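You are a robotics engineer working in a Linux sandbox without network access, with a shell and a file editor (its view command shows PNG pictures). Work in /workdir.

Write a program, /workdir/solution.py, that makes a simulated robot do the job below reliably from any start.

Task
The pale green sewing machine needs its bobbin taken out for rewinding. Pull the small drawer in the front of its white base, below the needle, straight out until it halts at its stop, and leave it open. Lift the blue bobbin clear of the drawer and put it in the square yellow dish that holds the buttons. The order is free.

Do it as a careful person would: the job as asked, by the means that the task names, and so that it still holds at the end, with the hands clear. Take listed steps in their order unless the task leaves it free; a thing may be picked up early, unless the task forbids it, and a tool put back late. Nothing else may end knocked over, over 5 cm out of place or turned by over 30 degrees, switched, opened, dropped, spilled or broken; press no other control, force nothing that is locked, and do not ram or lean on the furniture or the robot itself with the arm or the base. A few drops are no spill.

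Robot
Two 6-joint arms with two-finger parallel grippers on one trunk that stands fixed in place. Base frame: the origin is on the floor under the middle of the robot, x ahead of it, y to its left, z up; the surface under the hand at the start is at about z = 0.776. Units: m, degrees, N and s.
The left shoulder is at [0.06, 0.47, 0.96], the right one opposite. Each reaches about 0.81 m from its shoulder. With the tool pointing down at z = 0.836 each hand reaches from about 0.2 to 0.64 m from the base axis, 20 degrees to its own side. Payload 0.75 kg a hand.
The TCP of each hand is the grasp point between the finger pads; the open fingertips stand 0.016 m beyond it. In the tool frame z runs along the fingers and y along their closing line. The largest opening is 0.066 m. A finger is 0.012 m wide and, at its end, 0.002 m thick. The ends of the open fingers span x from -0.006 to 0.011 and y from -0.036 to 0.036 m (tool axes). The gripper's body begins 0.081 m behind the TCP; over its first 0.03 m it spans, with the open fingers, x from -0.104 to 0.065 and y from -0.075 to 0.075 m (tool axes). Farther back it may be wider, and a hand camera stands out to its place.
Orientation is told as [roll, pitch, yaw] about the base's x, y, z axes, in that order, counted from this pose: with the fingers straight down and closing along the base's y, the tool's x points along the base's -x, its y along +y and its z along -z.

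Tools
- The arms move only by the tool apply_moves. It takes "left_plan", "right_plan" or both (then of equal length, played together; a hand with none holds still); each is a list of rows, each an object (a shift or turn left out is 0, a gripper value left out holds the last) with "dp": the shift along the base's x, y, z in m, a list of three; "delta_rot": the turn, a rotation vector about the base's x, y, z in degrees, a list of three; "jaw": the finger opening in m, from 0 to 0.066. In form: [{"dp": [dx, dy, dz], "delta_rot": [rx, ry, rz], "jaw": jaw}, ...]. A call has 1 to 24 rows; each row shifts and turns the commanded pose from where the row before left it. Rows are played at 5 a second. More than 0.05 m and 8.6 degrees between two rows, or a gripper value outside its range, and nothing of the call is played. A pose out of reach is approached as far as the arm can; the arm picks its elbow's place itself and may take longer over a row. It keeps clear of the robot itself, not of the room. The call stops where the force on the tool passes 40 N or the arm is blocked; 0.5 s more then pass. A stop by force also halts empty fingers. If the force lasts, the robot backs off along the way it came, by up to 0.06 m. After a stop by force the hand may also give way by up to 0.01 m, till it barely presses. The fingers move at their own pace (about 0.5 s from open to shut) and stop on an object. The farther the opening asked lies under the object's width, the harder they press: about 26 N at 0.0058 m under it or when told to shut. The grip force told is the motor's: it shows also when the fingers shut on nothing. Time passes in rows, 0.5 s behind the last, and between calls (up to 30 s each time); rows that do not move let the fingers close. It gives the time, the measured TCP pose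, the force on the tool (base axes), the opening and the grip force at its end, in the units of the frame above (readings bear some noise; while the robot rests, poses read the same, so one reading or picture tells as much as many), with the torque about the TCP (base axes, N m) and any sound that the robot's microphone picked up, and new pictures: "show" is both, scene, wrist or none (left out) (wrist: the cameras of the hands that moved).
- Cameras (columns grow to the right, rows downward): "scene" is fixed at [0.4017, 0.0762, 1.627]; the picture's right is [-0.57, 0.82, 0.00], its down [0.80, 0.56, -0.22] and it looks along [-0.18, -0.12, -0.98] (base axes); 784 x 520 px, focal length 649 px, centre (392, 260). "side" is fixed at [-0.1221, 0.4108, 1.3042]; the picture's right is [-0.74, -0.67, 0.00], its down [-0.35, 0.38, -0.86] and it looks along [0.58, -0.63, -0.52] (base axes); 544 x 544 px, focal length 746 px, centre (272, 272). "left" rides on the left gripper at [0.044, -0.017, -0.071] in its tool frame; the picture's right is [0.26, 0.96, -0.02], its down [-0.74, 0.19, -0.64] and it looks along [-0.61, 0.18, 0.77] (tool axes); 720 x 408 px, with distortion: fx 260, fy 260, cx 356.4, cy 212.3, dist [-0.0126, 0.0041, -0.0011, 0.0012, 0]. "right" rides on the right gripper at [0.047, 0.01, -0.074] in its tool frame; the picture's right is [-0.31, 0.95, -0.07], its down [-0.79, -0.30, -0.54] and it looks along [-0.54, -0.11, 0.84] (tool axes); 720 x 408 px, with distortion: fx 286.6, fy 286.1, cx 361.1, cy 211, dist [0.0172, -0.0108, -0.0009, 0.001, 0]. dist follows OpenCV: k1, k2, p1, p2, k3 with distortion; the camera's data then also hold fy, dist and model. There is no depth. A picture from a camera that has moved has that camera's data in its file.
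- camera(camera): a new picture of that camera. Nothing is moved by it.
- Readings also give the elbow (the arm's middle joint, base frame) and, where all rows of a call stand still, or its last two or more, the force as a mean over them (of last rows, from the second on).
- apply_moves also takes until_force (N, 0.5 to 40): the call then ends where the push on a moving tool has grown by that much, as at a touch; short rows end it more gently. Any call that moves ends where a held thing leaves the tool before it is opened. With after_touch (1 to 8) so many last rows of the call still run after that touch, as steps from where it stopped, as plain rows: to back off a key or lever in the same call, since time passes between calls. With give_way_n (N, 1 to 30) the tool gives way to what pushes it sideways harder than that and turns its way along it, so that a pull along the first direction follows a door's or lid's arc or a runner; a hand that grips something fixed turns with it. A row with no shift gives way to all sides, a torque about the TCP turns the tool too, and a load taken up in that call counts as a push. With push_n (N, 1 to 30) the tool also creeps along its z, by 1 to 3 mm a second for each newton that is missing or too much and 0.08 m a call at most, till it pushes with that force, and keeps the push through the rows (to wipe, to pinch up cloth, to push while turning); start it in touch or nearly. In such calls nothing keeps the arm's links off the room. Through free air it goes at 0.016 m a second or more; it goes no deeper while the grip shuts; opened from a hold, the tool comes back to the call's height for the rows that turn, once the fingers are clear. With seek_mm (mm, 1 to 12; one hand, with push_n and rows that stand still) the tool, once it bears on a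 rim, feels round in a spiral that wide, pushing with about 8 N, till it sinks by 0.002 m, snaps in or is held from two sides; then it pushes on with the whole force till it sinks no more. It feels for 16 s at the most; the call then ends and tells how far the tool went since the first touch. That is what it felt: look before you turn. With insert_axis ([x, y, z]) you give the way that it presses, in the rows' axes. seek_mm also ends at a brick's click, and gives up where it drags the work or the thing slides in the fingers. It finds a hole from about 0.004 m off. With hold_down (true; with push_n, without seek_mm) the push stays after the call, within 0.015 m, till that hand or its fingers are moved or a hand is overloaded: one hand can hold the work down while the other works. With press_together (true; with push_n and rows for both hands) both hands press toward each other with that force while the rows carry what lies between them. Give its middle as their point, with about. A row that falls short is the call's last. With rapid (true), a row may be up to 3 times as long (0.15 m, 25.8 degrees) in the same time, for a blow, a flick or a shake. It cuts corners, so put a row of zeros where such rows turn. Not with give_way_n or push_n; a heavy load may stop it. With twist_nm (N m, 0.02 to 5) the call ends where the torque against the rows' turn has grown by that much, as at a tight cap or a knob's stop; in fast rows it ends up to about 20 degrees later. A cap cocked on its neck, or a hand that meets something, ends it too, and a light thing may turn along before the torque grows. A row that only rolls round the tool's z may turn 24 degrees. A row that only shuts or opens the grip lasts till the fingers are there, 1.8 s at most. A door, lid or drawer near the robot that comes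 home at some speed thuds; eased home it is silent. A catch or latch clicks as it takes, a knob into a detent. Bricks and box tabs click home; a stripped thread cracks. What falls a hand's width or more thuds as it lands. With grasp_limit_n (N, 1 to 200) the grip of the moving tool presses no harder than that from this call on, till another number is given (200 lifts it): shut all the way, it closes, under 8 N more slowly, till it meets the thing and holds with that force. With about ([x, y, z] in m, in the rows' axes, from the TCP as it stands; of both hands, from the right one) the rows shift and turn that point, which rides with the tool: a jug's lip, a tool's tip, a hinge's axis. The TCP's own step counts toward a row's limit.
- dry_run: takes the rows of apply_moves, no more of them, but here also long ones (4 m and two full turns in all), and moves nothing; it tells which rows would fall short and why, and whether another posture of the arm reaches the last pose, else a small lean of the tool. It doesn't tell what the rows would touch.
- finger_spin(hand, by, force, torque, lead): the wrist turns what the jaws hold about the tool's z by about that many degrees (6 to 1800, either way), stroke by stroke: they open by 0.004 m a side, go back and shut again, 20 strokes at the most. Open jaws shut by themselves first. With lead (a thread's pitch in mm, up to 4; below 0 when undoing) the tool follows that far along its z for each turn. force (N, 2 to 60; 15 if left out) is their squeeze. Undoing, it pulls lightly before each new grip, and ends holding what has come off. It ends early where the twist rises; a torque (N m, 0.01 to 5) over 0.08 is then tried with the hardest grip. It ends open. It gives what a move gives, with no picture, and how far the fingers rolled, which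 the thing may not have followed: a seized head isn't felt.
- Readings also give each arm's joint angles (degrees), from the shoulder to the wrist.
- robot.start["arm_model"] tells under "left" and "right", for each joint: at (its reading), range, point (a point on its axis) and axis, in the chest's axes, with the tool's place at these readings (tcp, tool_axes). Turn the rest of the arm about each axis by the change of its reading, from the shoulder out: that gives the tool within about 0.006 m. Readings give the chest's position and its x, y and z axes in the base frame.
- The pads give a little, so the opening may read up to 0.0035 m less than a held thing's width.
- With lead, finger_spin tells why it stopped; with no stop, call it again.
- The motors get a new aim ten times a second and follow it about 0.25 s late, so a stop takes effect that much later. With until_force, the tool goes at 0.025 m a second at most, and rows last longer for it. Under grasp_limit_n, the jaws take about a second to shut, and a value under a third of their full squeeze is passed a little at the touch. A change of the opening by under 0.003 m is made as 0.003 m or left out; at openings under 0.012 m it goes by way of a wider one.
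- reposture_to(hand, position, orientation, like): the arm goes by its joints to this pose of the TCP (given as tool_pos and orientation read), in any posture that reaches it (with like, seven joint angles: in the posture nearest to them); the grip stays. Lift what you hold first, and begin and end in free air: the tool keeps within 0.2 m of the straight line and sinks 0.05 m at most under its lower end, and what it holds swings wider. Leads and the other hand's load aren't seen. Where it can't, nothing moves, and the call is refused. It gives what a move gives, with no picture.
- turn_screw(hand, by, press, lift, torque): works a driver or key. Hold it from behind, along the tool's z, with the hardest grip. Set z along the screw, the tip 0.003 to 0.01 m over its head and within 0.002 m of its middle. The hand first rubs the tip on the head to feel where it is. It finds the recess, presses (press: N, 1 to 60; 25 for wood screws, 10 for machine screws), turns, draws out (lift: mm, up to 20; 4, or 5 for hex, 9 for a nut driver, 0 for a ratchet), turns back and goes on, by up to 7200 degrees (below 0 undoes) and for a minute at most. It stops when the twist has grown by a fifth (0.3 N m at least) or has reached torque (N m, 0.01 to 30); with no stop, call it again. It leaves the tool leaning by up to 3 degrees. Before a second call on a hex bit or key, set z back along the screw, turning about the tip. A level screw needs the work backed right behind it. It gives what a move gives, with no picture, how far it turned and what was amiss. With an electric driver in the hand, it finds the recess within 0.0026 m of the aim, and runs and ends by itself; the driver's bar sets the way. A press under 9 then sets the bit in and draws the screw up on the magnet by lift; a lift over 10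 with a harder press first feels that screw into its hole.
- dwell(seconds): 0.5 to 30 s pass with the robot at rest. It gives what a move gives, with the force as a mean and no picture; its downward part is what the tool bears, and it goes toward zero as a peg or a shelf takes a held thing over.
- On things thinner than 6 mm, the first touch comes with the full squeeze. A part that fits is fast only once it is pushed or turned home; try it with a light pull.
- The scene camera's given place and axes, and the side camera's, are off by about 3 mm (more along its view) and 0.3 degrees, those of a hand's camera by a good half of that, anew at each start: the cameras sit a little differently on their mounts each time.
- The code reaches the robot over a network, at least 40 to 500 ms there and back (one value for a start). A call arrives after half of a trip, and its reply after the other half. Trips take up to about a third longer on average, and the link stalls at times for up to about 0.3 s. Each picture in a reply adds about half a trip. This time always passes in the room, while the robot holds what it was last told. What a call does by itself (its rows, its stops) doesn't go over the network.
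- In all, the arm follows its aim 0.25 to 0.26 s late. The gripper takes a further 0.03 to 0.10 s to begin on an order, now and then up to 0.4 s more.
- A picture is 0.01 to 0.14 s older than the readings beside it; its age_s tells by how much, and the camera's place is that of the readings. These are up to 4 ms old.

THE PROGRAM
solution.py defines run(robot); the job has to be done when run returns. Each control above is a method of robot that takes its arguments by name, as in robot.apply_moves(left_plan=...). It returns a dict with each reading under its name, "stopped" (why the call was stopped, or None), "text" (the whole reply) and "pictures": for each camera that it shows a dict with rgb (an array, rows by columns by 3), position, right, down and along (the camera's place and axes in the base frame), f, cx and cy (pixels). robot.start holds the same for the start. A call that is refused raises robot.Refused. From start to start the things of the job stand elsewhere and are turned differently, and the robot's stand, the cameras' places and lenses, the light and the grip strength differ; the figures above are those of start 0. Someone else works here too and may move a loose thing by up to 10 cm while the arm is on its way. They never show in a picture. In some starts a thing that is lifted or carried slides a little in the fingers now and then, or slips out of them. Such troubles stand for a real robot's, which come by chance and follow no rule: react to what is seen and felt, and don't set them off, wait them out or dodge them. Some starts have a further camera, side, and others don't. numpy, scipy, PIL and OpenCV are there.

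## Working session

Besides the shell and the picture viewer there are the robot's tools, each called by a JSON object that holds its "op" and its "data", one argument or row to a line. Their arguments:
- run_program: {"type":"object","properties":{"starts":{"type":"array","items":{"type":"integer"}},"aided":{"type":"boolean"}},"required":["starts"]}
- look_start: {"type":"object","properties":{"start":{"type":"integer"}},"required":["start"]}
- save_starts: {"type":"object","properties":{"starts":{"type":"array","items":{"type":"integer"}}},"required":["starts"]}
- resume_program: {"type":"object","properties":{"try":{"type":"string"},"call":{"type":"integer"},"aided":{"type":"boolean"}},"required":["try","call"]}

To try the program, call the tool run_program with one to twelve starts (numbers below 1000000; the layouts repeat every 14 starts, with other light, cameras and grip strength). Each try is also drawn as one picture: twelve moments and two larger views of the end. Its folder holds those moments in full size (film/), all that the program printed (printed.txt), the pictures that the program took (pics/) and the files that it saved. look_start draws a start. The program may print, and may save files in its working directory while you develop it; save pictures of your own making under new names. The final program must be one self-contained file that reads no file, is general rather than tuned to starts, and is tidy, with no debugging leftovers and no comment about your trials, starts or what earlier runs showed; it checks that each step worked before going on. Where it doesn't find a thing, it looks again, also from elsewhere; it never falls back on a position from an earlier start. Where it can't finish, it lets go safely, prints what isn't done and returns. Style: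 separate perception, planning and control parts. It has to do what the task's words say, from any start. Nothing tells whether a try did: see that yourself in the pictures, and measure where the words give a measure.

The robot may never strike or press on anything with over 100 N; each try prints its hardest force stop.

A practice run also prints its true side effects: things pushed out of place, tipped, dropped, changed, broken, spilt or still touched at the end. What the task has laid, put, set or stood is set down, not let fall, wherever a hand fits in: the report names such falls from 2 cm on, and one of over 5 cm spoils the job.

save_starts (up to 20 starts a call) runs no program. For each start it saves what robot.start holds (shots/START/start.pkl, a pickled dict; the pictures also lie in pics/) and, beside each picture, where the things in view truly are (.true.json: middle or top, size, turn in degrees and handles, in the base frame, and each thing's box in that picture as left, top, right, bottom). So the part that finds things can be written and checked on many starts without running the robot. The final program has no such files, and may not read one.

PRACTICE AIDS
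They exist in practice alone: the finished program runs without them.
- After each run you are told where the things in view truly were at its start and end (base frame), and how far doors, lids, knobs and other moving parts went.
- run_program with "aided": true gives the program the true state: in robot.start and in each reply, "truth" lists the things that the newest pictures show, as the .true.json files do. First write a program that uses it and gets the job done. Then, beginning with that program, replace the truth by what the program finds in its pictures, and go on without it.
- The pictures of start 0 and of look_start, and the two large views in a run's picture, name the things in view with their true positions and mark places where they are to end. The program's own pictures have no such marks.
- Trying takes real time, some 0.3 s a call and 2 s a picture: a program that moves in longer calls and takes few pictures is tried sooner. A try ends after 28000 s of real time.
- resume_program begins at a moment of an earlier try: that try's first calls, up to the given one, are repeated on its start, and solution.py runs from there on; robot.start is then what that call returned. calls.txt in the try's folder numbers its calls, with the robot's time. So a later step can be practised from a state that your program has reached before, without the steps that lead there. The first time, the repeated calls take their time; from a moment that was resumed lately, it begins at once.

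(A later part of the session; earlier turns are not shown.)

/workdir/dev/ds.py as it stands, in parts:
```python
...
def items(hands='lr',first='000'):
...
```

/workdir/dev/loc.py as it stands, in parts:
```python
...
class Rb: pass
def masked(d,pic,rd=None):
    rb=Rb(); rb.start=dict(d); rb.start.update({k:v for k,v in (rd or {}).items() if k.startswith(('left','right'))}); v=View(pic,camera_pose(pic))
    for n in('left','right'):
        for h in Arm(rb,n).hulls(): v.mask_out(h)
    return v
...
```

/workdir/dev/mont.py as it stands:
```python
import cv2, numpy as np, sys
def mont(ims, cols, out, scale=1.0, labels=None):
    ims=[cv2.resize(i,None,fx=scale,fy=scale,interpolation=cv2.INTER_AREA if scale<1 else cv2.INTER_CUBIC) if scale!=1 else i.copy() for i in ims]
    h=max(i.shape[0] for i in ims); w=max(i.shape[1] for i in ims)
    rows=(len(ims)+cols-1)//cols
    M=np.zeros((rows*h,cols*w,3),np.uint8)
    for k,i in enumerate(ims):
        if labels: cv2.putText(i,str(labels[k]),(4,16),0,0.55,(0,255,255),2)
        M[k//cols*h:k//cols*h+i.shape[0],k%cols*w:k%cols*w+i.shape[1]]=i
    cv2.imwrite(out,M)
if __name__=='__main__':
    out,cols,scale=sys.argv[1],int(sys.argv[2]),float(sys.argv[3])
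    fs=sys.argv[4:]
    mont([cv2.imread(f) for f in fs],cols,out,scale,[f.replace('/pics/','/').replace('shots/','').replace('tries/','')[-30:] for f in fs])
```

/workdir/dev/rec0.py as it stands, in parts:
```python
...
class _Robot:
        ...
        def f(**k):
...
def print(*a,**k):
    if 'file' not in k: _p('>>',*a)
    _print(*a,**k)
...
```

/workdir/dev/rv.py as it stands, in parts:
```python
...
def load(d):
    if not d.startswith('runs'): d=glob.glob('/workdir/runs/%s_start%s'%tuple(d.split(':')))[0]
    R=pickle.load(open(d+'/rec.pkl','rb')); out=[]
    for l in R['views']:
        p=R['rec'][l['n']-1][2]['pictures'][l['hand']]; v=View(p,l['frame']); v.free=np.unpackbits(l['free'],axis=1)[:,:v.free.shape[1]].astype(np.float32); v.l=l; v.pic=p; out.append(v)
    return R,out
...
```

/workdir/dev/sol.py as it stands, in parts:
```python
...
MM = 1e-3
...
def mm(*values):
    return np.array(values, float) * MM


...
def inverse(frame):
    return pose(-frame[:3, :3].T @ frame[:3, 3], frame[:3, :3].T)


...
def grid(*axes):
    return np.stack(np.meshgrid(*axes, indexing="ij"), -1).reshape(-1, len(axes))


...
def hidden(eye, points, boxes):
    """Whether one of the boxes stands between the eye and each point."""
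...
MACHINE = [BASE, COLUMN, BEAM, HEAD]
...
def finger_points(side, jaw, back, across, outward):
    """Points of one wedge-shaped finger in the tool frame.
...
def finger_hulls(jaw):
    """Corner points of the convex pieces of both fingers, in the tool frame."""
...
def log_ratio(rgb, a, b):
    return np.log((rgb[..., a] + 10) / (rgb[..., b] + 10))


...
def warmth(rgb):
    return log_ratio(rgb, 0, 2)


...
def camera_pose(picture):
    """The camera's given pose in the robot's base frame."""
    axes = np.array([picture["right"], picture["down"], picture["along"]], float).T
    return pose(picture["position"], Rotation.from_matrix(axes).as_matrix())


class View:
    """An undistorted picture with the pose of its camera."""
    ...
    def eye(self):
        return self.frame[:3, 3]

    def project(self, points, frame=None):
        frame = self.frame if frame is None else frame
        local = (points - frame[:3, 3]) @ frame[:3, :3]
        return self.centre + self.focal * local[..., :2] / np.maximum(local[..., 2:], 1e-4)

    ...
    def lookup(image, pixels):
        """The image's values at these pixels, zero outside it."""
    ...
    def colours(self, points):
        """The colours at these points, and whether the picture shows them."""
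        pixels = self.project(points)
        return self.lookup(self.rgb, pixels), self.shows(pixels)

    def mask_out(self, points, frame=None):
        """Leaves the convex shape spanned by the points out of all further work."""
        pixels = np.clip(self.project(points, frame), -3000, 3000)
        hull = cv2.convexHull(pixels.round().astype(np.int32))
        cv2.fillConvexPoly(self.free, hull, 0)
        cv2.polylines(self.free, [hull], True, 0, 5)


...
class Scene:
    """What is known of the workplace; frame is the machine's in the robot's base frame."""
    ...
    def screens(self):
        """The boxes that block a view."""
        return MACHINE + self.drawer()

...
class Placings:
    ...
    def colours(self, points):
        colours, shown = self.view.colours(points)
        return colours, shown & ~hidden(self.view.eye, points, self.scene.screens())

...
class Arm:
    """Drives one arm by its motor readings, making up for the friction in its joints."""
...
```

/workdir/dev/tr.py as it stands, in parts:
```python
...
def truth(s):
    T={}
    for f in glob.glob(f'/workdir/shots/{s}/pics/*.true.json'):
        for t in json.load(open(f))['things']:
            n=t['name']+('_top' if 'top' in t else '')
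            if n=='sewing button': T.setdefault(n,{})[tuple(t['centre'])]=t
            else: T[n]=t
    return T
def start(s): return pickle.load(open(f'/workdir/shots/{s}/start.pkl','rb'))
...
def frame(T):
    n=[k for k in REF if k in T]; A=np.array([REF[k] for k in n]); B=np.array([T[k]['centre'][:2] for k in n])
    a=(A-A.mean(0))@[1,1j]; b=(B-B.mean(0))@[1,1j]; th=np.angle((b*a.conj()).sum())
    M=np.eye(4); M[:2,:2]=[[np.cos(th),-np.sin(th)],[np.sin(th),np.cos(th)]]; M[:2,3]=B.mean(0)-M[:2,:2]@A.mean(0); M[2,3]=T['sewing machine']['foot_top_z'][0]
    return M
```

```bash
cd /workdir/dev && cat t_tray.py; cat > t_cast.py <<'E'
"""per run+hand: finger colour, base top colour, tray floor colour"""
import glob,pickle,sys
from rv import *
rows=[]
for d in sorted(glob.glob('/workdir/runs/0[12]*/rec.pkl')):
    d=d[:-8]; name=d.split('/')[-1]
    if int(name[:3])<14: continue
    try: R=pickle.load(open(d+'/rec.pkl','rb'))
    except Exception as e: print(name,e); continue
    per={}
    for l in R.get('views',[]):
        if l['hand'] not in('left','right'): continue
        try: p=R['rec'][l['n']-1][2]['pictures'][l['hand']]
        except Exception: continue
        v=View(p,l['frame']); 
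        pts=np.vstack([finger_points(s,l['jaw'],*grid(np.arange(8,30,2)*MM,[1],[.3,.5,.7]).T) for s in(-1,1)])
        fc=np.median(v.lookup(v.rgb,v.project(pts,l['mount'])),0)
        v.free=np.unpackbits(l['free'],axis=1)[:,:v.free.shape[1]].astype(np.float32)
        if np.allclose(l['frame'],l['exp']): continue
        def col(P,screens):
            c,s=v.colours(P); s&=~hidden(v.eye,P,screens)
            return np.median(c[s],0) if s.sum()>5 else np.full(3,np.nan)
        sc=Scene(np.eye(4),l['e'])
        bt=col(grid(mm(8,16,24),np.arange(-100,70,10)*MM,mm(60)),sc.screens())
        bf=col(grid(mm(-.5),np.r_[np.arange(-120,-40,10),45,55,65]*MM,mm(20,30,40,50)),sc.screens())
        tf=col(grid(np.arange(-45,-5,4)*MM,np.arange(-20,21,4)*MM,mm(16)),sc.screens()) if l['e']>.04 else np.full(3,np.nan)
        per.setdefault(l['hand'],[]).append([fc,bt,bf,tf])
    for h,a in per.items():
        a=np.array(a); m=np.nanmedian(a,0); rows.append((name,h,a))
        print(name,h[0],len(a),' | '.join('%3.0f w%5.2f g%5.2f'%(c.mean(),warmth(c),log_ratio(c,1,0)) for c in m),' fsd %.2f'%np.std(warmth(a[:,0])),flush=True)
pickle.dump(rows,open('cast.pkl','wb'))
E
python -W ignore t_cast.py | sort -k1.10 | awk '!s[substr($1,5) $2]++'
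```

```text
from ds import *
tp=[];fp=[];bad=[]
for v,o in items('lr','010'):
    S=o['scene']; p=o['bob']
    if o['ext']<.04 or o['jaw']<.05 or np.linalg.norm(v.eye)>.22 or abs(v.eye[1])>.12: continue
    if np.allclose(o['frame'],o['exp']): continue
    b=find_bobbin_near(v,S,mm(-24,0,0),24*MM)
    if S.in_tray(p) and p[2]<.023:
        e=np.linalg.norm(b.middle-p)*1000 if b else 99; tp.append((b.certainty if b else 0,e))
        if e>2.5 or b.certainty<.52: bad.append((o['name'],round(e,1),b and round(b.certainty,2),b and b.upright))
    elif not S.in_tray(p): fp.append(b.certainty if b else 0)
tp=np.array(tp); print(len(tp),np.percentile(tp[:,0],[0,5,25,50]).round(2),np.percentile(tp[:,1],[50,90,100]).round(1),bad); print(len(fp),np.sort(fp)[-6:])
019_start10 r 22  45 w 0.23 g-0.10 | 167 w 0.15 g-0.02 | 179 w 0.22 g-0.07 |  83 w 0.12 g-0.00  fsd 0.14
016_start101 l 10  48 w 0.20 g-0.06 | 174 w 0.08 g-0.01 | 152 w 0.17 g-0.06 | 101 w-0.06 g 0.03  fsd 0.15
015_start103 l 10  49 w 0.31 g-0.14 | 207 w 0.20 g-0.05 | 174 w 0.24 g-0.08 |  96 w 0.14 g-0.03  fsd 0.14
015_start103 r 9  28 w 0.37 g-0.12 | 172 w 0.18 g-0.01 | 158 w 0.20 g-0.03 |  72 w 0.10 g 0.01  fsd 0.05
016_start105 l 12  47 w 0.42 g-0.26 | 219 w 0.07 g-0.05 | 191 w 0.15 g-0.09 |  90 w 0.00 g-0.01  fsd 0.12
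015_start105 r 14  67 w 0.21 g-0.14 | 215 w 0.10 g-0.08 | 199 w 0.18 g-0.12 | 104 w 0.10 g-0.07  fsd 0.10
015_start107 l 9  47 w 0.41 g-0.17 | 203 w 0.09 g 0.09 | 177 w 0.16 g 0.05 |  97 w 0.01 g 0.12  fsd 0.15
015_start109 l 9  48 w 0.23 g-0.08 | 191 w 0.09 g-0.01 | 168 w 0.17 g-0.05 |  85 w 0.03 g 0.02  fsd 0.17
015_start111 r 25  47 w 0.16 g-0.07 | 166 w 0.08 g-0.04 | 154 w 0.16 g-0.07 |  87 w-0.02 g-0.01  fsd 0.13
019_start12 l 16  50 w 0.11 g 0.00 | 164 w 0.11 g 0.01 | 143 w 0.18 g-0.04 |  71 w 0.09 g 0.01  fsd 0.02
021_start12 r 15  50 w 0.22 g-0.08 | 195 w 0.07 g-0.02 | 172 w 0.13 g-0.06 |  95 w-0.01 g 0.02  fsd 0.15
014_start15 r 19  41 w 0.34 g-0.16 | 171 w 0.13 g 0.01 | 161 w 0.20 g-0.03 |  78 w 0.02 g 0.04  fsd 0.13
014_start16 l 8  49 w 0.25 g-0.11 | 183 w 0.04 g-0.01 | 161 w 0.09 g-0.04 |  87 w-0.04 g 0.03  fsd 0.13
014_start18 l 10  56 w 0.36 g-0.20 | 209 w 0.19 g-0.11 | 188 w 0.34 g-0.20 | 115 w 0.11 g-0.07  fsd 0.15
017_start2 l 10  53 w 0.55 g-0.21 | 212 w 0.18 g-0.08 | 186 w 0.24 g-0.12 |  94 w 0.15 g-0.06  fsd 0.14
014_start20 r 19  38 w 0.36 g-0.27 | 202 w 0.15 g-0.12 | 180 w 0.19 g-0.15 |  84 w 0.09 g-0.08  fsd 0.13
022_start200 l 10  45 w 0.17 g-0.00 | 195 w 0.08 g 0.04 | 158 w 0.20 g-0.03 |  79 w 0.05 g 0.05  fsd 0.13
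022_start201 l 5  46 w 0.17 g-0.07 | 151 w 0.10 g-0.00 | 145 w 0.14 g-0.03 |  71 w 0.03 g 0.04  fsd 0.16
022_start201 r 9  26 w 0.33 g-0.17 | 159 w 0.08 g-0.04 | 134 w 0.13 g-0.08 |  65 w 0.04 g-0.02  fsd 0.07
022_start202 r 12  40 w 0.30 g-0.09 | 158 w 0.18 g-0.01 | 162 w 0.20 g-0.04 |  80 w 0.09 g 0.04  fsd 0.10
022_start203 l 13  35 w 0.46 g-0.21 | 211 w 0.12 g 0.00 | 179 w 0.18 g-0.03 |  83 w 0.06 g 0.02  fsd 0.12
022_start203 r 2  58 w 0.18 g-0.08 | 169 w 0.12 g-0.01 | 194 w 0.14 g-0.04 |  92 w 0.08 g-0.00  fsd 0.08
022_start204 l 9  35 w 0.48 g-0.22 | 171 w 0.23 g-0.03 | 154 w 0.29 g-0.07 |  79 w 0.16 g-0.01  fsd 0.13
022_start205 l 9  39 w 0.49 g-0.33 | 165 w 0.23 g-0.10 | 154 w 0.30 g-0.15 |  70 w 0.16 g-0.08  fsd 0.14
022_start206 r 13  46 w 0.30 g-0.13 | 180 w 0.11 g-0.02 | 179 w 0.16 g-0.05 |  83 w 0.05 g 0.02  fsd 0.14
023_start207 l 9  39 w 0.22 g-0.04 | 136 w 0.17 g 0.01 | 145 w 0.17 g-0.02 |  56 w 0.10 g 0.03  fsd 0.10
023_start208 r 10  41 w 0.29 g-0.10 | 168 w 0.05 g 0.03 | 162 w 0.12 g-0.01 |  81 w-0.06 g 0.07  fsd 0.16
023_start209 r 14  39 w 0.25 g-0.06 | 176 w 0.13 g 0.01 | 153 w 0.20 g-0.03 |  82 w 0.03 g 0.04  fsd 0.12
023_start210 l 17  43 w 0.30 g-0.09 | 187 w 0.23 g-0.06 | 165 w 0.30 g-0.09 | 103 w 0.10 g-0.02  fsd 0.12
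023_start211 r 9  36 w 0.47 g-0.09 | 190 w 0.18 g 0.02 | 164 w 0.24 g-0.02 |  79 w 0.05 g 0.05  fsd 0.14
023_start212 l 10  33 w 0.38 g-0.15 | 163 w 0.12 g-0.02 | 146 w 0.19 g-0.06 |  64 w 0.05 g-0.00  fsd 0.14
023_start213 l 14  50 w 0.26 g-0.13 | 180 w 0.17 g-0.07 | 159 w 0.22 g-0.10 |  96 w 0.07 g-0.02  fsd 0.16
014_start22 l 9  34 w 0.42 g-0.21 | 193 w 0.16 g-0.02 | 168 w 0.21 g-0.06 |  81 w 0.09 g-0.00  fsd 0.15
014_start23 l 9  40 w 0.50 g-0.29 | 197 w 0.24 g-0.09 | 180 w 0.30 g-0.13 |  82 w 0.18 g-0.06  fsd 0.14
014_start25 l 10  49 w 0.25 g-0.04 | 192 w 0.15 g 0.02 | 179 w 0.21 g-0.02 |  81 w 0.11 g 0.03  fsd 0.14
014_start26 r 10  36 w 0.26 g-0.11 | 155 w 0.14 g-0.04 | 154 w 0.19 g-0.06 |  82 w 0.05 g-0.03  fsd 0.12
018_start27 r 17  43 w 0.19 g-0.16 | 181 w 0.10 g-0.08 | 171 w 0.16 g-0.12 |  87 w 0.04 g-0.05  fsd 0.14
025_start312 l 10  47 w 0.35 g-0.14 | 190 w 0.25 g-0.09 | 161 w 0.31 g-0.13 |  88 w 0.21 g-0.08  fsd 0.16
027_start313 l 16  43 w 0.40 g-0.16 | 229 w 0.15 g 0.00 | 191 w 0.23 g-0.04 |  95 w 0.13 g 0.00  fsd 0.08
027_start313 r 2  51 w 0.22 g-0.13 | 200 w 0.10 g-0.05 | 182 w 0.14 g-0.08 |  92 w 0.08 g-0.05  fsd 0.06
025_start314 r 13  40 w 0.32 g-0.16 | 160 w 0.23 g-0.07 | 183 w 0.25 g-0.10 |  89 w 0.13 g-0.03  fsd 0.11
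028_start315 l 17  39 w 0.40 g-0.26 | 199 w 0.12 g-0.04 | 173 w 0.18 g-0.08 |  87 w 0.08 g-0.03  fsd 0.10
028_start315 r 2  48 w 0.16 g-0.07 | 156 w 0.15 g-0.04 | 165 w 0.21 g-0.09 |  73 w 0.14 g-0.04  fsd 0.03
027_start316 l 9  38 w 0.41 g-0.20 | 204 w 0.12 g 0.01 | 169 w 0.18 g-0.03 |  81 w 0.04 g 0.05  fsd 0.14
027_start317 l 13  60 w-0.22 g 0.19 | 211 w-0.29 g 0.25 | 188 w-0.22 g 0.20 |  92 w-0.35 g 0.26  fsd 0.12
027_start318 r 13  41 w 0.29 g-0.17 | 155 w 0.17 g-0.09 | 158 w 0.21 g-0.13 |  71 w 0.08 g-0.05  fsd 0.13
028_start319 l 9  50 w 0.10 g 0.00 | 204 w 0.02 g 0.06 | 176 w 0.12 g-0.00 | 101 w-0.03 g 0.07  fsd 0.15
018_start32 l 5  45 w 0.14 g-0.04 | 190 w 0.06 g 0.01 | 125 w 0.27 g-0.15 |  91 w-0.03 g 0.06  fsd 0.03
018_start32 r 15  52 w 0.27 g-0.07 | 216 w 0.10 g 0.04 | 171 w 0.16 g 0.01 |  90 w 0.09 g 0.04  fsd 0.11
028_start320 r 10  39 w 0.26 g-0.08 | 184 w 0.13 g-0.04 | 157 w 0.18 g-0.07 |  89 w 0.03 g 0.00  fsd 0.14
028_start321 r 17  44 w 0.39 g-0.18 | 198 w 0.25 g-0.10 | 167 w 0.32 g-0.14 |  87 w 0.17 g-0.08  fsd 0.14
018_start37 l 9  43 w 0.31 g-0.16 | 162 w 0.09 g-0.03 | 140 w 0.16 g-0.08 |  79 w 0.01 g 0.02  fsd 0.16
016_start7 l 5  27 w 0.45 g-0.25 | 130 w 0.26 g-0.12 | 115 w 0.33 g-0.17 |  53 w 0.18 g-0.08  fsd 0.17
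016_start7 r 8  36 w 0.31 g-0.13 | 127 w 0.19 g-0.06 | 152 w 0.20 g-0.08 |  70 w 0.12 g-0.02  fsd 0.05
021_start8 l 12  42 w 0.35 g-0.22 | 203 w 0.15 g-0.07 | 185 w 0.21 g-0.11 |  91 w 0.05 g-0.02  fsd 0.16
021_start8 r 2  52 w 0.19 g-0.05 | 198 w 0.12 g 0.02 | 169 w 0.19 g-0.04 | 101 w 0.05 g 0.06  fsd 0.04
021_start9 l 11  41 w 0.22 g-0.15 | 165 w 0.13 g-0.09 | 141 w 0.19 g-0.13 |  70 w 0.06 g-0.06  fsd 0.14
017_start9 r 2  43 w 0.14 g-0.05 | 148 w 0.06 g 0.03 | 153 w 0.10 g-0.01 |  73 w-0.01 g 0.06  fsd 0.11
```

{"op": "save_starts", "data": {
  "starts": [60,61,62,63,64,65,66,67,68,69,70,71,72,73,74,75,76,77,78,317]
}}

```text
shots/60: start.pkl, pics/000_scene.true.json, pics/000_right.true.json, pics/000_left.true.json, pics/000_side.true.json
shots/61: start.pkl, pics/000_scene.true.json, pics/000_right.true.json, pics/000_left.true.json, pics/000_side.true.json
shots/62: start.pkl, pics/000_scene.true.json, pics/000_right.true.json, pics/000_left.true.json, pics/000_side.true.json
shots/63: start.pkl, pics/000_scene.true.json, pics/000_right.true.json, pics/000_left.true.json, pics/000_side.true.json
shots/64: start.pkl, pics/000_scene.true.json, pics/000_right.true.json, pics/000_left.true.json, pics/000_side.true.json
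shots/65: start.pkl, pics/000_scene.true.json, pics/000_right.true.json, pics/000_left.true.json, pics/000_side.true.json
shots/66: start.pkl, pics/000_scene.true.json, pics/000_right.true.json, pics/000_left.true.json, pics/000_side.true.json
shots/67: start.pkl, pics/000_scene.true.json, pics/000_right.true.json, pics/000_left.true.json, pics/000_side.true.json
shots/68: start.pkl, pics/000_scene.true.json, pics/000_right.true.json, pics/000_left.true.json, pics/000_side.true.json
shots/69: start.pkl, pics/000_scene.true.json, pics/000_right.true.json, pics/000_left.true.json, pics/000_side.true.json
shots/70: start.pkl, pics/000_scene.true.json, pics/000_right.true.json, pics/000_left.true.json, pics/000_side.true.json
shots/71: start.pkl, pics/000_scene.true.json, pics/000_right.true.json, pics/000_left.true.json, pics/000_side.true.json
shots/72: start.pkl, pics/000_scene.true.json, pics/000_right.true.json, pics/000_left.true.json, pics/000_side.true.json
shots/73: start.pkl, pics/000_scene.true.json, pics/000_right.true.json, pics/000_left.true.json, pics/000_side.true.json
shots/74: start.pkl, pics/000_scene.true.json, pics/000_right.true.json, pics/000_left.true.json, pics/000_side.true.json
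shots/75: start.pkl, pics/000_scene.true.json, pics/000_right.true.json, pics/000_left.true.json, pics/000_side.true.json
shots/76: start.pkl, pics/000_scene.true.json, pics/000_right.true.json, pics/000_left.true.json, pics/000_side.true.json
shots/77: start.pkl, pics/000_scene.true.json, pics/000_right.true.json, pics/000_left.true.json, pics/000_side.true.json
shots/78: start.pkl, pics/000_scene.true.json, pics/000_right.true.json, pics/000_left.true.json, pics/000_side.true.json
shots/317: start.pkl, pics/000_scene.true.json, pics/000_right.true.json, pics/000_left.true.json, pics/000_side.true.json
```

```bash
cd /workdir/dev && cat t_loc.py; cat loc.py | head -40; cat ds.py; ls ../shots/3 ../shots/3/pics; cat ../shots/3/pics/000_left.json | head -c 900
```

```text
import sys,glob,pickle; sys.path.insert(0,'/workdir/dev')
import sol; from sol import *
from tr import truth,start,frame
from rv import load
class Rb: pass
def masked(d,c):
    rb=Rb(); rb.start=d; v=View(d['pictures'][c],camera_pose(d['pictures'][c]))
    for n in('left','right'):
        for h in Arm(rb,n).hulls(): v.mask_out(h)
    return v
def e(views,M):
    F=locate_machine(views)
    return ' None' if F is None else '%5.0f'%(np.linalg.norm(F[:2,3]-M[:2,3])*1000)
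if 'runs' in sys.argv:
  for d in sorted(glob.glob('/workdir/runs/01[1-9]_start*')):
    s=int(d.split('start')[1])
    try: R,V=load(d.replace('/workdir/runs/','').replace('_start',':'))
    except Exception as x: continue
    M=R['M'] if R.get('M') is not None else frame(truth(s%14)); a=[masked(R['start'],c) for c in('scene','side')]
    fx=[v for v in V if v.l['hand'] in('scene','side')][:2]
    for v in fx: v.frame=camera_pose(v.pic)
    print(d[-12:],'scene',e([a[0],fx[0]],M),'both',e(a+fx,M),'parked scene',e(fx[:1],M),'parked',e(fx,M))
else:
  for s in range(60):
    d=start(s);M=frame(truth(s)); a=[masked(d,c) for c in('scene','side')]
    print(s,e(a[:1],M),e(a,M),end=' | ' if s%5<4 else '\n')
from rv import *
from tr import truth,start,frame
class Rb: pass
def masked(d,pic,rd=None):
    rb=Rb(); rb.start=dict(d); rb.start.update({k:v for k,v in (rd or {}).items() if k.startswith(('left','right'))}); v=View(pic,camera_pose(pic))
    for n in('left','right'):
        for h in Arm(rb,n).hulls(): v.mask_out(h)
    return v
def survey_views(d,upto=6):
    R,V=load(d); S=R['start']; out=[masked(S,S['pictures'][c]) for c in('scene','side') if c in S['pictures']]; last=None
    for n,k,r in R['rec'][:upto]:
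        if isinstance(r,str): continue
        if n!='camera': last=r
        elif k['camera'][0]=='s': out.append(masked(S,r['pictures'][k['camera']],last))
        else:
            c=k['camera']; p=r['pictures'][c]; v=View(p,camera_pose(p)); rb=Rb(); rb.start=S; a=Arm(rb,c); m=calibrate_mount(S['pictures'][c],a.tool,a.jaw)
            for h in finger_hulls(a.jaw): v.mask_out(h,m)
            out.append(v)
    return out
def draw(v,M):
    im=v.rgb[...,::-1].astype(np.uint8).copy()
    cv2.drawContours(im,cv2.findContours(np.uint8(v.free<.5),cv2.RETR_LIST,cv2.CHAIN_APPROX_SIMPLE)[0],-1,(255,0,255),1)
    dots(im,v.project(apply(M,machine_outline(apply(inverse(M),v.eye),0,pitch=.01).points)),(0,0,255),.8)
    return cv2.resize(im,None,fx=400/im.shape[0],fy=400/im.shape[0],interpolation=cv2.INTER_AREA)
if __name__=='__main__':
    ims=[]
    for d in sys.argv[1:]:
        M=frame(truth(int(d.split(':')[1])%14))
        for v in survey_views(d)[-2:]:
            s=MachineSearch(v); print(d,s.score(M[None]))
            ims+=[draw(v,M)]
            if v.rgb.shape[1]>600: ims+=[cv2.resize(np.uint8(255*np.clip(s.maps*[1,1,10],0,1)),ims[-1].shape[1::-1])]
    mont(ims,3,'/workdir/dev/a.png',.85,['']*len(ims))
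import sys,pickle; sys.path.insert(0,'/workdir/dev')
from sol import *
from mont import mont
def items(hands='lr',first='000'):
    for o in pickle.load(open('/workdir/dev/set.pkl','rb')):
        if o['hand'][0] not in hands or o['run'][5:8]<first: continue
        v=View(o['pic'],o['frame']); v.free=np.unpackbits(o['free'],axis=1)[:,:v.free.shape[1]].astype(np.float32)
        T=o['T']; iM=inverse(o['M']); d=T['button saucer']
        o['bob']=apply(iM,T['fitted bobbin']['centre']); o['tilt']=T['fitted bobbin'].get('tilt'); o['dishc']=apply(iM,d['centre'])*[1,1,0]
        o['ext']=T['sewing machine bobbin drawer']['now']; o['name']='%s:%s %d'%(o['run'][5:8],o['run'].split('start')[1],o['n'])
        o['scene']=Scene(o['M'],o['ext'],o['dish'] and Dish(*o['dish']))
        yield v,o
def patch(v,p,half=0.022,size=110):
    c=v.project(p[None])[0]; r=half*v.focal[0]/np.linalg.norm(v.eye-p); s=2*r/size
    return cv2.warpAffine(v.rgb[...,::-1],np.array([[s,0,c[0]-r],[0,s,c[1]-r]]),(size,size),flags=cv2.WARP_INVERSE_MAP|cv2.INTER_CUBIC).clip(0,255).astype(np.uint8)
def blues():
    for o in pickle.load(open('/workdir/dev/blue.pkl','rb')):
        v=View.__new__(View); v.rgb=np.float32(o['rgb']); v.free=np.float32(o['free']); v.centre,v.focal,v.frame=o['centre'],o['focal'],o['frame']
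        yield v,Scene(np.eye(4),o['e'],Dish(*o['dish'])),o
../shots/3:
pics
start.pkl

../shots/3/pics:
000_left.json
000_left.png
000_left.true.json
000_right.json
000_right.png
000_right.true.json
000_scene.json
000_scene.png
000_scene.true.json
000_side.json
000_side.png
000_side.true.json
{"position": [0.2917, 0.4497, 1.0734], "right": [-0.3338, 0.9408, -0.0579], "down": [0.7136, 0.2924, 0.6366], "along": [0.6159, 0.1712, -0.7689], "f": 308.9, "cx": 344.2, "cy": 206.4, "fy": 309.4, "dist": [-0.0286, 0.0016, -0.0007, 0.0005, 0], "model": "radial", "age_s": 0.095}
```

```bash
cd /workdir/dev && cat > t_cast2.py <<'E'
from loc import *
import glob
S=sorted(int(p.split('/')[-1]) for p in glob.glob('/workdir/shots/*'))
P=np.vstack([grid(mm(8,16,24),np.arange(-320,75,8)*MM,mm(60))])
for s in S:
    d=start(s); M=frame(truth(s)); out='%3d'%s
    for c in('scene','side','left','right'):
        if c not in d['pictures']: out+=' | '+' '*26; continue
        p=d['pictures'][c]
        if c[0]=='s': v=masked(d,p)
        else:
            rb=Rb(); rb.start=d; a=Arm(rb,c); v=View(p,camera_pose(p))
            for h in finger_hulls(a.jaw): v.mask_out(h,inverse(a.tool)@camera_pose(p))
        v.frame=inverse(M)@v.frame
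        col,sh=v.colours(P); sh&=~hidden(v.eye,P,MACHINE); col=col[sh]
        g=v.rgb.reshape(-1,3).mean(0)
        if len(col)>8:
            col=col[col.sum(1)>=np.percentile(col.sum(1),60)]; m=np.median(col,0)
            out+=' | %3.0f w%5.2f g%5.2f all%5.2f'%(m.mean(),warmth(m),log_ratio(m,1,0),warmth(g))
        else: out+=' | '+' '*17+' all%5.2f'%warmth(g)
    print(out)
E
python -W ignore t_cast2.py
```

```text
  0 | 219 w 0.06 g-0.04 all 0.18 | 199 w 0.06 g-0.02 all 0.27 | 197 w 0.14 g-0.06 all 0.44 | 176 w 0.12 g-0.04 all 0.37
  1 | 211 w 0.14 g-0.06 all 0.21 | 178 w 0.05 g-0.02 all 0.18 | 189 w 0.17 g-0.06 all 0.40 | 177 w 0.09 g-0.00 all 0.25
  2 | 213 w 0.15 g-0.08 all 0.31 | 205 w 0.14 g-0.04 all 0.27 | 195 w 0.20 g-0.08 all 0.43 | 187 w 0.16 g-0.02 all 0.37
  3 | 190 w 0.14 g-0.04 all 0.32 | 178 w 0.13 g 0.02 all 0.36 | 180 w 0.08 g-0.06 all 0.34 |                   all 0.46
  4 | 174 w 0.21 g-0.04 all 0.49 | 215 w 0.16 g-0.01 all 0.33 | 183 w 0.19 g-0.04 all 0.53 | 223 w 0.14 g 0.01 all 0.50
  5 | 241 w 0.13 g-0.03 all 0.26 | 191 w 0.17 g-0.06 all 0.29 | 199 w 0.33 g-0.11 all 0.52 | 221 w 0.15 g-0.00 all 0.30
  6 | 196 w 0.15 g-0.08 all 0.27 | 190 w 0.12 g 0.01 all 0.20 | 237 w 0.20 g-0.01 all 0.45 | 210 w 0.12 g-0.01 all 0.23
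  7 | 216 w 0.16 g-0.09 all 0.28 | 209 w 0.18 g-0.09 all 0.34 | 137 w 0.26 g-0.12 all 0.49 | 207 w 0.13 g-0.03 all 0.34
  8 | 197 w 0.10 g 0.02 all 0.22 | 195 w 0.08 g-0.00 all 0.23 | 171 w 0.21 g-0.09 all 0.42 | 216 w 0.09 g 0.03 all 0.41
  9 | 185 w 0.12 g-0.07 all 0.21 | 197 w 0.18 g-0.09 all 0.48 | 177 w 0.11 g-0.07 all 0.43 | 196 w 0.04 g 0.03 all 0.20
 10 | 219 w 0.02 g 0.08 all 0.12 | 219 w 0.14 g-0.05 all 0.25 | 227 w 0.11 g-0.05 all 0.30 | 195 w 0.13 g-0.02 all 0.27
 11 | 138 w 0.13 g-0.02 all 0.27 | 181 w 0.19 g-0.02 all 0.32 | 243 w 0.09 g-0.04 all 0.35 | 206 w 0.08 g 0.05 all 0.35
 12 | 157 w 0.17 g-0.12 all 0.34 | 159 w 0.10 g 0.03 all 0.39 |                   all 0.46 | 194 w 0.06 g-0.01 all 0.27
 13 | 194 w 0.09 g 0.00 all 0.17 | 187 w 0.13 g-0.03 all 0.31 |                   all 0.49 | 199 w 0.04 g 0.05 all 0.17
 14 | 198 w 0.18 g-0.05 all 0.27 | 243 w 0.08 g-0.05 all 0.20 |                   all 0.50 | 225 w 0.11 g-0.09 all 0.22
 15 | 187 w 0.19 g-0.11 all 0.29 | 195 w 0.11 g 0.01 all 0.31 |                   all 0.26 | 201 w 0.12 g 0.02 all 0.29
 16 | 116 w 0.15 g-0.04 all 0.26 | 167 w 0.10 g-0.02 all 0.22 | 158 w 0.06 g-0.01 all 0.19 | 196 w-0.00 g 0.03 all 0.24
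 17 | 183 w 0.01 g 0.04 all 0.10 | 208 w 0.15 g 0.02 all 0.26 | 228 w 0.13 g-0.04 all 0.28 |                   all 0.18
 18 | 187 w 0.15 g 0.02 all 0.33 | 181 w 0.10 g-0.05 all 0.24 | 190 w 0.21 g-0.12 all 0.38 | 212 w 0.19 g-0.04 all 0.34
 19 | 233 w 0.11 g-0.06 all 0.24 | 245 w 0.07 g-0.05 all 0.13 | 219 w 0.18 g-0.01 all 0.34 | 209 w 0.02 g 0.07 all 0.17
 20 | 205 w 0.02 g 0.03 all 0.15 | 198 w 0.16 g-0.05 all 0.39 | 252 w 0.03 g-0.00 all 0.39 | 221 w 0.13 g-0.11 all 0.29
 21 | 185 w 0.15 g-0.02 all 0.20 | 189 w 0.14 g-0.04 all 0.32 |                   all 0.36 | 178 w 0.11 g 0.02 all 0.21
 22 | 223 w 0.19 g-0.05 all 0.33 | 202 w 0.08 g-0.00 all 0.23 | 137 w 0.23 g-0.05 all 0.45 | 201 w 0.21 g-0.04 all 0.43
 23 | 155 w 0.28 g-0.11 all 0.38 | 173 w 0.22 g-0.10 all 0.36 |                   all 0.45 | 228 w 0.16 g-0.05 all 0.42
 24 | 195 w 0.15 g-0.11 all 0.21 | 187 w 0.05 g 0.04 all 0.20 | 209 w 0.04 g-0.03 all 0.25 | 213 w 0.07 g 0.00 all 0.21
 25 | 234 w 0.09 g-0.02 all 0.14 | 214 w 0.07 g-0.04 all 0.14 | 175 w 0.17 g 0.01 all 0.31 | 252 w 0.03 g-0.00 all 0.20
 26 | 170 w 0.15 g-0.08 all 0.23 | 202 w 0.13 g-0.07 all 0.33 |                   all 0.49 | 203 w 0.11 g-0.03 all 0.38
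 27 | 226 w 0.15 g-0.03 all 0.29 | 177 w 0.13 g-0.04 all 0.26 | 173 w 0.15 g-0.00 all 0.37 | 224 w 0.09 g-0.08 all 0.20
 28 | 226 w 0.10 g 0.00 all 0.23 | 210 w 0.07 g-0.06 all 0.20 |                   all 0.42 | 210 w 0.05 g 0.01 all 0.27
 29 | 214 w 0.16 g-0.09 all 0.24 | 168 w 0.24 g-0.04 all 0.37 |                   all 0.34 | 188 w 0.14 g-0.03 all 0.32
 30 | 172 w 0.12 g-0.09 all 0.20 | 190 w 0.26 g-0.16 all 0.37 | 212 w 0.14 g-0.05 all 0.38 | 217 w 0.07 g-0.01 all 0.32
 31 | 183 w 0.10 g-0.05 all 0.19 | 186 w 0.24 g-0.15 all 0.32 | 184 w 0.21 g-0.08 all 0.33 |                   all 0.37
 32 | 202 w 0.13 g-0.02 all 0.18 | 240 w 0.01 g 0.03 all 0.07 | 209 w 0.03 g 0.02 all 0.23 | 246 w 0.07 g 0.01 all 0.26
 33 | 163 w 0.19 g-0.10 all 0.32 | 177 w 0.10 g 0.00 all 0.21 | 212 w 0.14 g-0.06 all 0.37 | 186 w 0.13 g 0.02 all 0.36
 34 | 189 w 0.11 g-0.02 all 0.19 | 177 w 0.07 g-0.01 all 0.18 | 174 w 0.07 g 0.01 all 0.21 | 200 w 0.05 g-0.01 all 0.21
 35 | 235 w 0.15 g-0.04 all 0.18 | 190 w 0.14 g-0.07 all 0.21 |                   all 0.26 | 203 w 0.06 g-0.02 all 0.18
 36 | 198 w 0.15 g-0.06 all 0.25 | 214 w 0.02 g 0.06 all 0.08 | 211 w 0.15 g-0.02 all 0.32 | 210 w 0.12 g 0.01 all 0.22
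 37 | 171 w 0.16 g-0.08 all 0.26 | 181 w 0.24 g-0.05 all 0.30 | 159 w 0.09 g-0.04 all 0.35 | 174 w 0.22 g-0.07 all 0.32
 38 | 160 w 0.04 g-0.01 all 0.11 | 184 w 0.25 g-0.10 all 0.40 | 214 w 0.12 g-0.07 all 0.38 | 163 w 0.15 g-0.04 all 0.29
 39 | 193 w 0.06 g 0.00 all 0.12 | 223 w 0.11 g 0.04 all 0.17 | 233 w 0.13 g-0.08 all 0.32 | 187 w 0.11 g 0.01 all 0.25
 40 | 199 w 0.21 g-0.03 all 0.26 | 183 w 0.04 g 0.06 all 0.23 |                   all 0.36 | 201 w 0.13 g-0.05 all 0.28
 41 | 214 w 0.21 g-0.05 all 0.35 | 176 w 0.14 g-0.05 all 0.31 | 173 w 0.24 g-0.06 all 0.58 | 204 w 0.07 g 0.00 all 0.27
 42 | 239 w 0.01 g 0.01 all 0.12 | 186 w-0.02 g-0.02 all 0.14 | 205 w 0.10 g 0.03 all 0.33 | 189 w 0.12 g 0.05 all 0.37
 43 | 196 w-0.04 g 0.07 all 0.02 | 146 w 0.13 g-0.03 all 0.27 | 154 w 0.15 g-0.07 all 0.34 | 157 w 0.14 g 0.06 all 0.32
 44 | 174 w 0.18 g-0.12 all 0.23 | 184 w 0.21 g-0.10 all 0.29 | 189 w 0.20 g-0.05 all 0.36 | 197 w 0.01 g 0.00 all 0.21
 45 | 207 w 0.14 g 0.03 all 0.33 | 210 w 0.20 g-0.05 all 0.31 | 204 w 0.09 g 0.07 all 0.34 |                   all 0.46
 46 | 169 w 0.17 g-0.08 all 0.31 |                   all 0.19 | 205 w 0.20 g-0.08 all 0.45 | 213 w 0.05 g-0.02 all 0.21
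 47 | 196 w 0.21 g-0.13 all 0.34 | 209 w 0.13 g-0.02 all 0.24 | 220 w 0.21 g-0.05 all 0.43 | 241 w 0.15 g-0.00 all 0.38
 48 | 212 w 0.19 g-0.06 all 0.39 | 202 w 0.14 g-0.02 all 0.43 | 252 w 0.01 g-0.02 all 0.31 | 209 w 0.06 g-0.01 all 0.25
 49 | 225 w 0.13 g-0.05 all 0.23 | 247 w 0.09 g 0.00 all 0.29 | 233 w 0.12 g-0.02 all 0.31 | 243 w 0.12 g-0.01 all 0.27
 50 | 189 w 0.13 g-0.02 all 0.23 | 186 w 0.07 g 0.03 all 0.15 | 185 w 0.15 g-0.07 all 0.33 | 188 w 0.21 g-0.04 all 0.40
 51 | 209 w 0.19 g-0.03 all 0.33 | 210 w 0.24 g-0.10 all 0.46 | 207 w 0.17 g-0.03 all 0.48 | 234 w 0.13 g-0.01 all 0.27
 52 | 168 w 0.08 g-0.05 all 0.12 | 164 w 0.11 g-0.03 all 0.22 | 139 w 0.25 g-0.06 all 0.39 | 181 w 0.01 g 0.03 all 0.27
 53 | 234 w 0.15 g-0.04 all 0.26 | 227 w 0.02 g 0.04 all 0.10 | 254 w 0.00 g-0.00 all 0.22 | 246 w-0.07 g 0.08 all 0.04
 54 | 236 w 0.11 g 0.00 all 0.22 | 184 w 0.06 g-0.03 all 0.20 |                   all 0.36 | 221 w 0.05 g-0.02 all 0.26
 55 | 193 w 0.09 g-0.00 all 0.12 | 142 w 0.17 g-0.10 all 0.28 |                   all 0.30 | 185 w 0.13 g-0.06 all 0.23
 56 | 225 w 0.15 g-0.10 all 0.27 | 182 w 0.17 g-0.01 all 0.34 | 191 w 0.14 g 0.00 all 0.37 | 164 w 0.15 g-0.12 all 0.37
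 57 | 213 w 0.09 g 0.01 all 0.19 | 162 w 0.15 g-0.02 all 0.28 | 168 w 0.22 g-0.03 all 0.57 | 231 w 0.13 g-0.07 all 0.50
 58 | 140 w 0.21 g-0.10 all 0.31 | 182 w 0.09 g-0.02 all 0.22 | 196 w 0.15 g-0.11 all 0.40 | 211 w 0.10 g-0.08 all 0.38
 59 | 202 w 0.05 g 0.04 all 0.21 | 238 w 0.11 g-0.06 all 0.27 | 246 w 0.07 g-0.04 all 0.29 |                   all 0.14
 60 | 174 w 0.18 g-0.02 all 0.41 | 148 w 0.13 g-0.02 all 0.32 | 174 w 0.08 g-0.03 all 0.31 | 218 w 0.06 g 0.01 all 0.26
 61 | 166 w 0.13 g 0.02 all 0.33 | 193 w 0.07 g-0.04 all 0.14 | 184 w 0.27 g-0.10 all 0.48 | 175 w 0.14 g-0.06 all 0.39
 62 | 204 w 0.13 g-0.03 all 0.20 | 186 w 0.19 g-0.08 all 0.28 | 160 w 0.13 g-0.10 all 0.29 | 183 w 0.09 g-0.04 all 0.23
 63 | 183 w 0.12 g-0.10 all 0.27 | 197 w 0.17 g-0.08 all 0.37 | 179 w 0.16 g-0.03 all 0.39 | 206 w 0.10 g-0.07 all 0.28
 64 | 211 w 0.19 g-0.07 all 0.29 | 183 w 0.09 g 0.03 all 0.21 |                   all 0.48 | 165 w 0.12 g-0.01 all 0.28
 65 | 238 w 0.07 g 0.01 all 0.23 |                   all 0.34 | 212 w 0.18 g-0.05 all 0.39 | 242 w 0.09 g 0.03 all 0.31
 66 | 211 w 0.12 g-0.01 all 0.26 | 219 w 0.12 g-0.05 all 0.21 | 233 w 0.14 g-0.03 all 0.33 | 234 w 0.10 g-0.06 all 0.20
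 67 | 175 w 0.37 g-0.20 all 0.48 | 233 w 0.10 g-0.03 all 0.18 | 160 w 0.22 g 0.01 all 0.35 | 250 w 0.03 g-0.03 all 0.31
 68 | 213 w 0.19 g-0.03 all 0.24 | 138 w 0.14 g-0.02 all 0.20 | 145 w 0.19 g-0.07 all 0.38 | 186 w 0.09 g-0.08 all 0.21
 69 | 223 w 0.14 g-0.01 all 0.20 | 190 w 0.19 g-0.06 all 0.34 | 155 w 0.08 g-0.04 all 0.21 | 205 w 0.12 g 0.03 all 0.20
 70 | 178 w 0.10 g 0.02 all 0.31 | 182 w 0.21 g-0.05 all 0.33 | 133 w 0.21 g-0.06 all 0.49 | 180 w 0.12 g 0.03 all 0.31
 71 | 217 w 0.10 g-0.05 all 0.29 | 237 w 0.16 g-0.05 all 0.35 |                   all 0.40 | 230 w 0.13 g-0.02 all 0.38
 72 | 158 w 0.19 g-0.11 all 0.36 | 234 w-0.01 g 0.03 all 0.12 | 204 w 0.09 g-0.03 all 0.34 | 195 w 0.00 g 0.12 all 0.43
 73 | 194 w 0.13 g-0.09 all 0.24 | 177 w 0.16 g-0.11 all 0.25 | 193 w 0.12 g-0.03 all 0.26 |                   all 0.33
 74 | 235 w 0.21 g-0.03 all 0.36 | 253 w 0.02 g-0.00 all 0.21 |                   all 0.36 | 235 w 0.07 g 0.02 all 0.21
 75 | 217 w 0.07 g-0.05 all 0.24 | 197 w 0.11 g-0.01 all 0.21 | 222 w 0.13 g-0.05 all 0.32 | 200 w 0.13 g 0.01 all 0.26
 76 | 180 w 0.10 g 0.01 all 0.20 | 192 w 0.15 g-0.03 all 0.23 | 190 w 0.06 g 0.04 all 0.25 | 186 w 0.03 g 0.02 all 0.13
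 77 | 234 w-0.06 g 0.10 all 0.01 | 230 w 0.00 g-0.00 all 0.07 | 219 w 0.06 g-0.02 all 0.20 | 239 w-0.02 g 0.02 all 0.07
 78 | 205 w 0.17 g-0.07 all 0.22 | 201 w 0.16 g-0.08 all 0.24 |                   all 0.29 | 198 w 0.11 g 0.01 all 0.19
317 | 216 w 0.17 g-0.07 all 0.26 | 198 w 0.22 g-0.10 all 0.35 | 246 w-0.11 g 0.11 all-0.11 | 220 w 0.12 g-0.11 all 0.32
```

```bash
cd /workdir/dev && cp -r src src_bak9 && cat > t_cast3.py <<'E'
from loc import *
import glob
S=sorted(int(p.split('/')[-1]) for p in glob.glob('/workdir/shots/*'))
P=np.vstack([grid(mm(8,16,24),np.arange(-320,75,8)*MM,mm(60))])
def wp(v,share):
    c=v.rgb[::3,::3][v.free[::3,::3]>.99]; c=c[c.max(1)<250]; k=np.prod(c+1,axis=1)
    return np.median(c[k>=np.percentile(k,100-share)],0)
rows=[]
for s in S:
    d=start(s); M=frame(truth(s))
    for i,c in enumerate(('scene','side','left','right')):
        p=d['pictures'][c]
        if c[0]=='s': v=masked(d,p)
        else:
            rb=Rb(); rb.start=d; a=Arm(rb,c); v=View(p,camera_pose(p))
            for h in finger_hulls(a.jaw): v.mask_out(h,inverse(a.tool)@camera_pose(p))
        v.frame=inverse(M)@v.frame
        col,sh=v.colours(P); sh&=~hidden(v.eye,P,MACHINE); col=col[sh]
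        m=np.full(3,np.nan)
        if len(col)>8:
            col=col[col.sum(1)>=np.percentile(col.sum(1),60)]; m=np.median(col,0)
            if m.max()>248: m=m*np.nan
        rows.append([s,i,warmth(m),log_ratio(m,1,0)]+[f(wp(v,k)) for k in(1,3,8,15) for f in(warmth,lambda x:log_ratio(x,1,0))])
R=np.array(rows); np.save('cast3.npy',R)
for i in range(4):
    r=R[R[:,1]==i]; print(i,'true',np.nanmean(r[:,2:4],0).round(3),np.nanstd(r[:,2:4],0).round(3))
    for k in range(4):
        e=r[:,4+2*k:6+2*k]-r[:,2:4]; print('   ',k,np.nanmean(e,0).round(3),np.nanstd(e,0).round(3),np.nanmin(e,0).round(2),np.nanmax(e,0).round(2),'no base:',r[np.isnan(r[:,2]),4+2*k].round(2).tolist()[:22] if k==1 else '')
E
python -W ignore t_cast3.py
```

```text
0 true [ 0.132 -0.04 ] [0.066 0.053]
    0 [-0.048  0.029] [0.039 0.029] [-0.17 -0.01] [0.01 0.13] no base: 
    1 [-0.039  0.027] [0.035 0.026] [-0.13 -0.02] [0.04 0.11] no base: [0.13, 0.1, 0.14, 0.22]
    2 [-0.042  0.036] [0.033 0.025] [-0.11 -0.06] [0.09 0.09] no base: 
    3 [-0.041  0.043] [0.038 0.03 ] [-0.12 -0.04] [0.07 0.1 ] no base: 
1 true [ 0.129 -0.034] [0.065 0.046]
    0 [-0.036  0.011] [0.039 0.024] [-0.19 -0.07] [0.12 0.14] no base: 
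    1 [-0.016  0.002] [0.037 0.021] [-0.14 -0.06] [0.1  0.09] no base: [0.08, 0.05, -0.0, 0.13, 0.1, 0.16, 0.18, 0.09]
    2 [ 0.001 -0.002] [0.035 0.022] [-0.12 -0.05] [0.08 0.07] no base: 
    3 [ 0.012 -0.004] [0.034 0.023] [-0.05 -0.1 ] [0.14 0.05] no base: 
2 true [ 0.153 -0.044] [0.063 0.04 ]
    0 [-0.043  0.013] [0.047 0.026] [-0.14 -0.03] [0.06 0.12] no base: 
    1 [-0.04   0.014] [0.048 0.027] [-0.14 -0.04] [0.07 0.09] no base: [0.19, 0.07, 0.07, 0.18, 0.21, -0.01, 0.13, 0.13, 0.21, 0.21, 0.07, 0.16, 0.07, 0.14, 0.08, -0.04, 0.06, 0.08, 0.12, 0.11, 0.16, 0.2]
    2 [-0.032  0.014] [0.042 0.027] [-0.15 -0.04] [0.04 0.1 ] no base: 
    3 [-0.018  0.011] [0.04  0.028] [-0.13 -0.08] [0.08 0.08] no base: 
3 true [ 0.101 -0.014] [0.05  0.045]
    0 [-0.031  0.015] [0.035 0.026] [-0.12 -0.02] [0.03 0.1 ] no base: 
    1 [-0.023  0.016] [0.037 0.028] [-0.13 -0.02] [0.03 0.1 ] no base: [0.13, 0.02, 0.06, 0.14, 0.11, 0.07, 0.13, 0.08, -0.08, -0.02, 0.15, 0.06, 0.13]
    2 [-0.02  0.02] [0.038 0.032] [-0.11 -0.04] [0.04 0.1 ] no base: 
    3 [-0.037  0.044] [0.042 0.037] [-0.1  -0.06] [0.06 0.1 ] no base: 
```

```bash
cd /workdir/dev && cat > t_cast4.py <<'E'
from rv import *
rows=pickle.load(open('cast.pkl','rb')); seen=set(); out=[]
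def wp(p,share):
    c=np.float32(p['rgb'][::3,::3]).reshape(-1,3); c=c[c.max(1)<250]; k=np.prod(c+1,axis=1)
    m=np.median(c[k>=np.percentile(k,100-share)],0); return [warmth(m),log_ratio(m,1,0)]
for name,h,a in rows:
    if (name[4:],h) in seen or len(a)<5: continue
    seen.add((name[4:],h)); R=pickle.load(open('/workdir/runs/%s/rec.pkl'%name,'rb'))
    m=np.nanmedian(a,0); t=np.array([[warmth(c),log_ratio(c,1,0)] for c in m[1:]])
    ps=[R['start']['pictures'][h]]+[r['pictures'][h] for n,k,r in R['rec'] if n=='camera' and k['camera']==h][:8]
    e=np.array([[wp(p,k) for p in ps] for k in(3,8,15)])
    out.append((name,t,e[:,0],np.median(e[:,:3],1),np.median(e,1)))
T=np.array([o[1] for o in out]); ok=np.abs(T[:,0,0]-.14)<.3
print('natural',T[ok].mean(0).round(3).tolist(),T[ok].std(0).round(3).tolist())
for j,lab in((2,'start'),(3,'three'),(4,'nine')):
    E=np.array([o[j] for o in out])
    for k in range(3):
        r=T-E[:,k][:,None]; print(lab,k,'mean est',E[ok,k].mean(0).round(3),'sd',r.std(0).round(3).tolist(),'outlier',(r[~ok]-r.mean(0)).round(2).tolist(),'max',np.abs(r-r.mean(0)).max(0)[2].round(2))
E
python -W ignore t_cast4.py
```

```text
natural [[0.137, -0.03], [0.202, -0.071], [0.071, -0.004]] [[0.058, 0.046], [0.059, 0.051], [0.065, 0.047]]
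start 0 mean est [ 0.099 -0.015] sd [[0.037, 0.028], [0.042, 0.032], [0.046, 0.028]] outlier [[[-0.04, 0.05], [-0.04, 0.05], [-0.04, 0.04]]] max [0.13 0.09]
start 1 mean est [ 0.097 -0.007] sd [[0.038, 0.032], [0.039, 0.034], [0.048, 0.034]] outlier [[[-0.05, 0.06], [-0.05, 0.06], [-0.05, 0.05]]] max [0.15 0.09]
start 2 mean est [ 0.114 -0.01 ] sd [[0.05, 0.043], [0.046, 0.043], [0.057, 0.043]] outlier [[[-0.05, 0.07], [-0.05, 0.06], [-0.05, 0.05]]] max [0.16 0.13]
three 0 mean est [ 0.12  -0.026] sd [[0.022, 0.01], [0.033, 0.02], [0.04, 0.018]] outlier [[[-0.02, 0.04], [-0.02, 0.03], [-0.02, 0.03]]] max [0.1  0.06]
three 1 mean est [ 0.135 -0.031] sd [[0.02, 0.011], [0.03, 0.021], [0.04, 0.019]] outlier [[[-0.01, 0.03], [-0.01, 0.02], [-0.01, 0.01]]] max [0.12 0.08]
three 2 mean est [ 0.159 -0.04 ] sd [[0.026, 0.016], [0.035, 0.024], [0.042, 0.021]] outlier [[[-0.01, 0.02], [-0.01, 0.01], [-0.01, 0.0]]] max [0.11 0.07]
nine 0 mean est [ 0.125 -0.027] sd [[0.02, 0.009], [0.03, 0.02], [0.041, 0.017]] outlier [[[-0.01, 0.03], [-0.01, 0.02], [-0.01, 0.01]]] max [0.12 0.06]
nine 1 mean est [ 0.139 -0.035] sd [[0.022, 0.012], [0.031, 0.022], [0.038, 0.018]] outlier [[[0.0, 0.01], [0.0, 0.0], [0.01, -0.0]]] max [0.11 0.07]
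nine 2 mean est [ 0.157 -0.042] sd [[0.021, 0.016], [0.034, 0.026], [0.038, 0.02]] outlier [[[0.02, 0.01], [0.02, 0.0], [0.02, -0.01]]] max [0.11 0.07]
```

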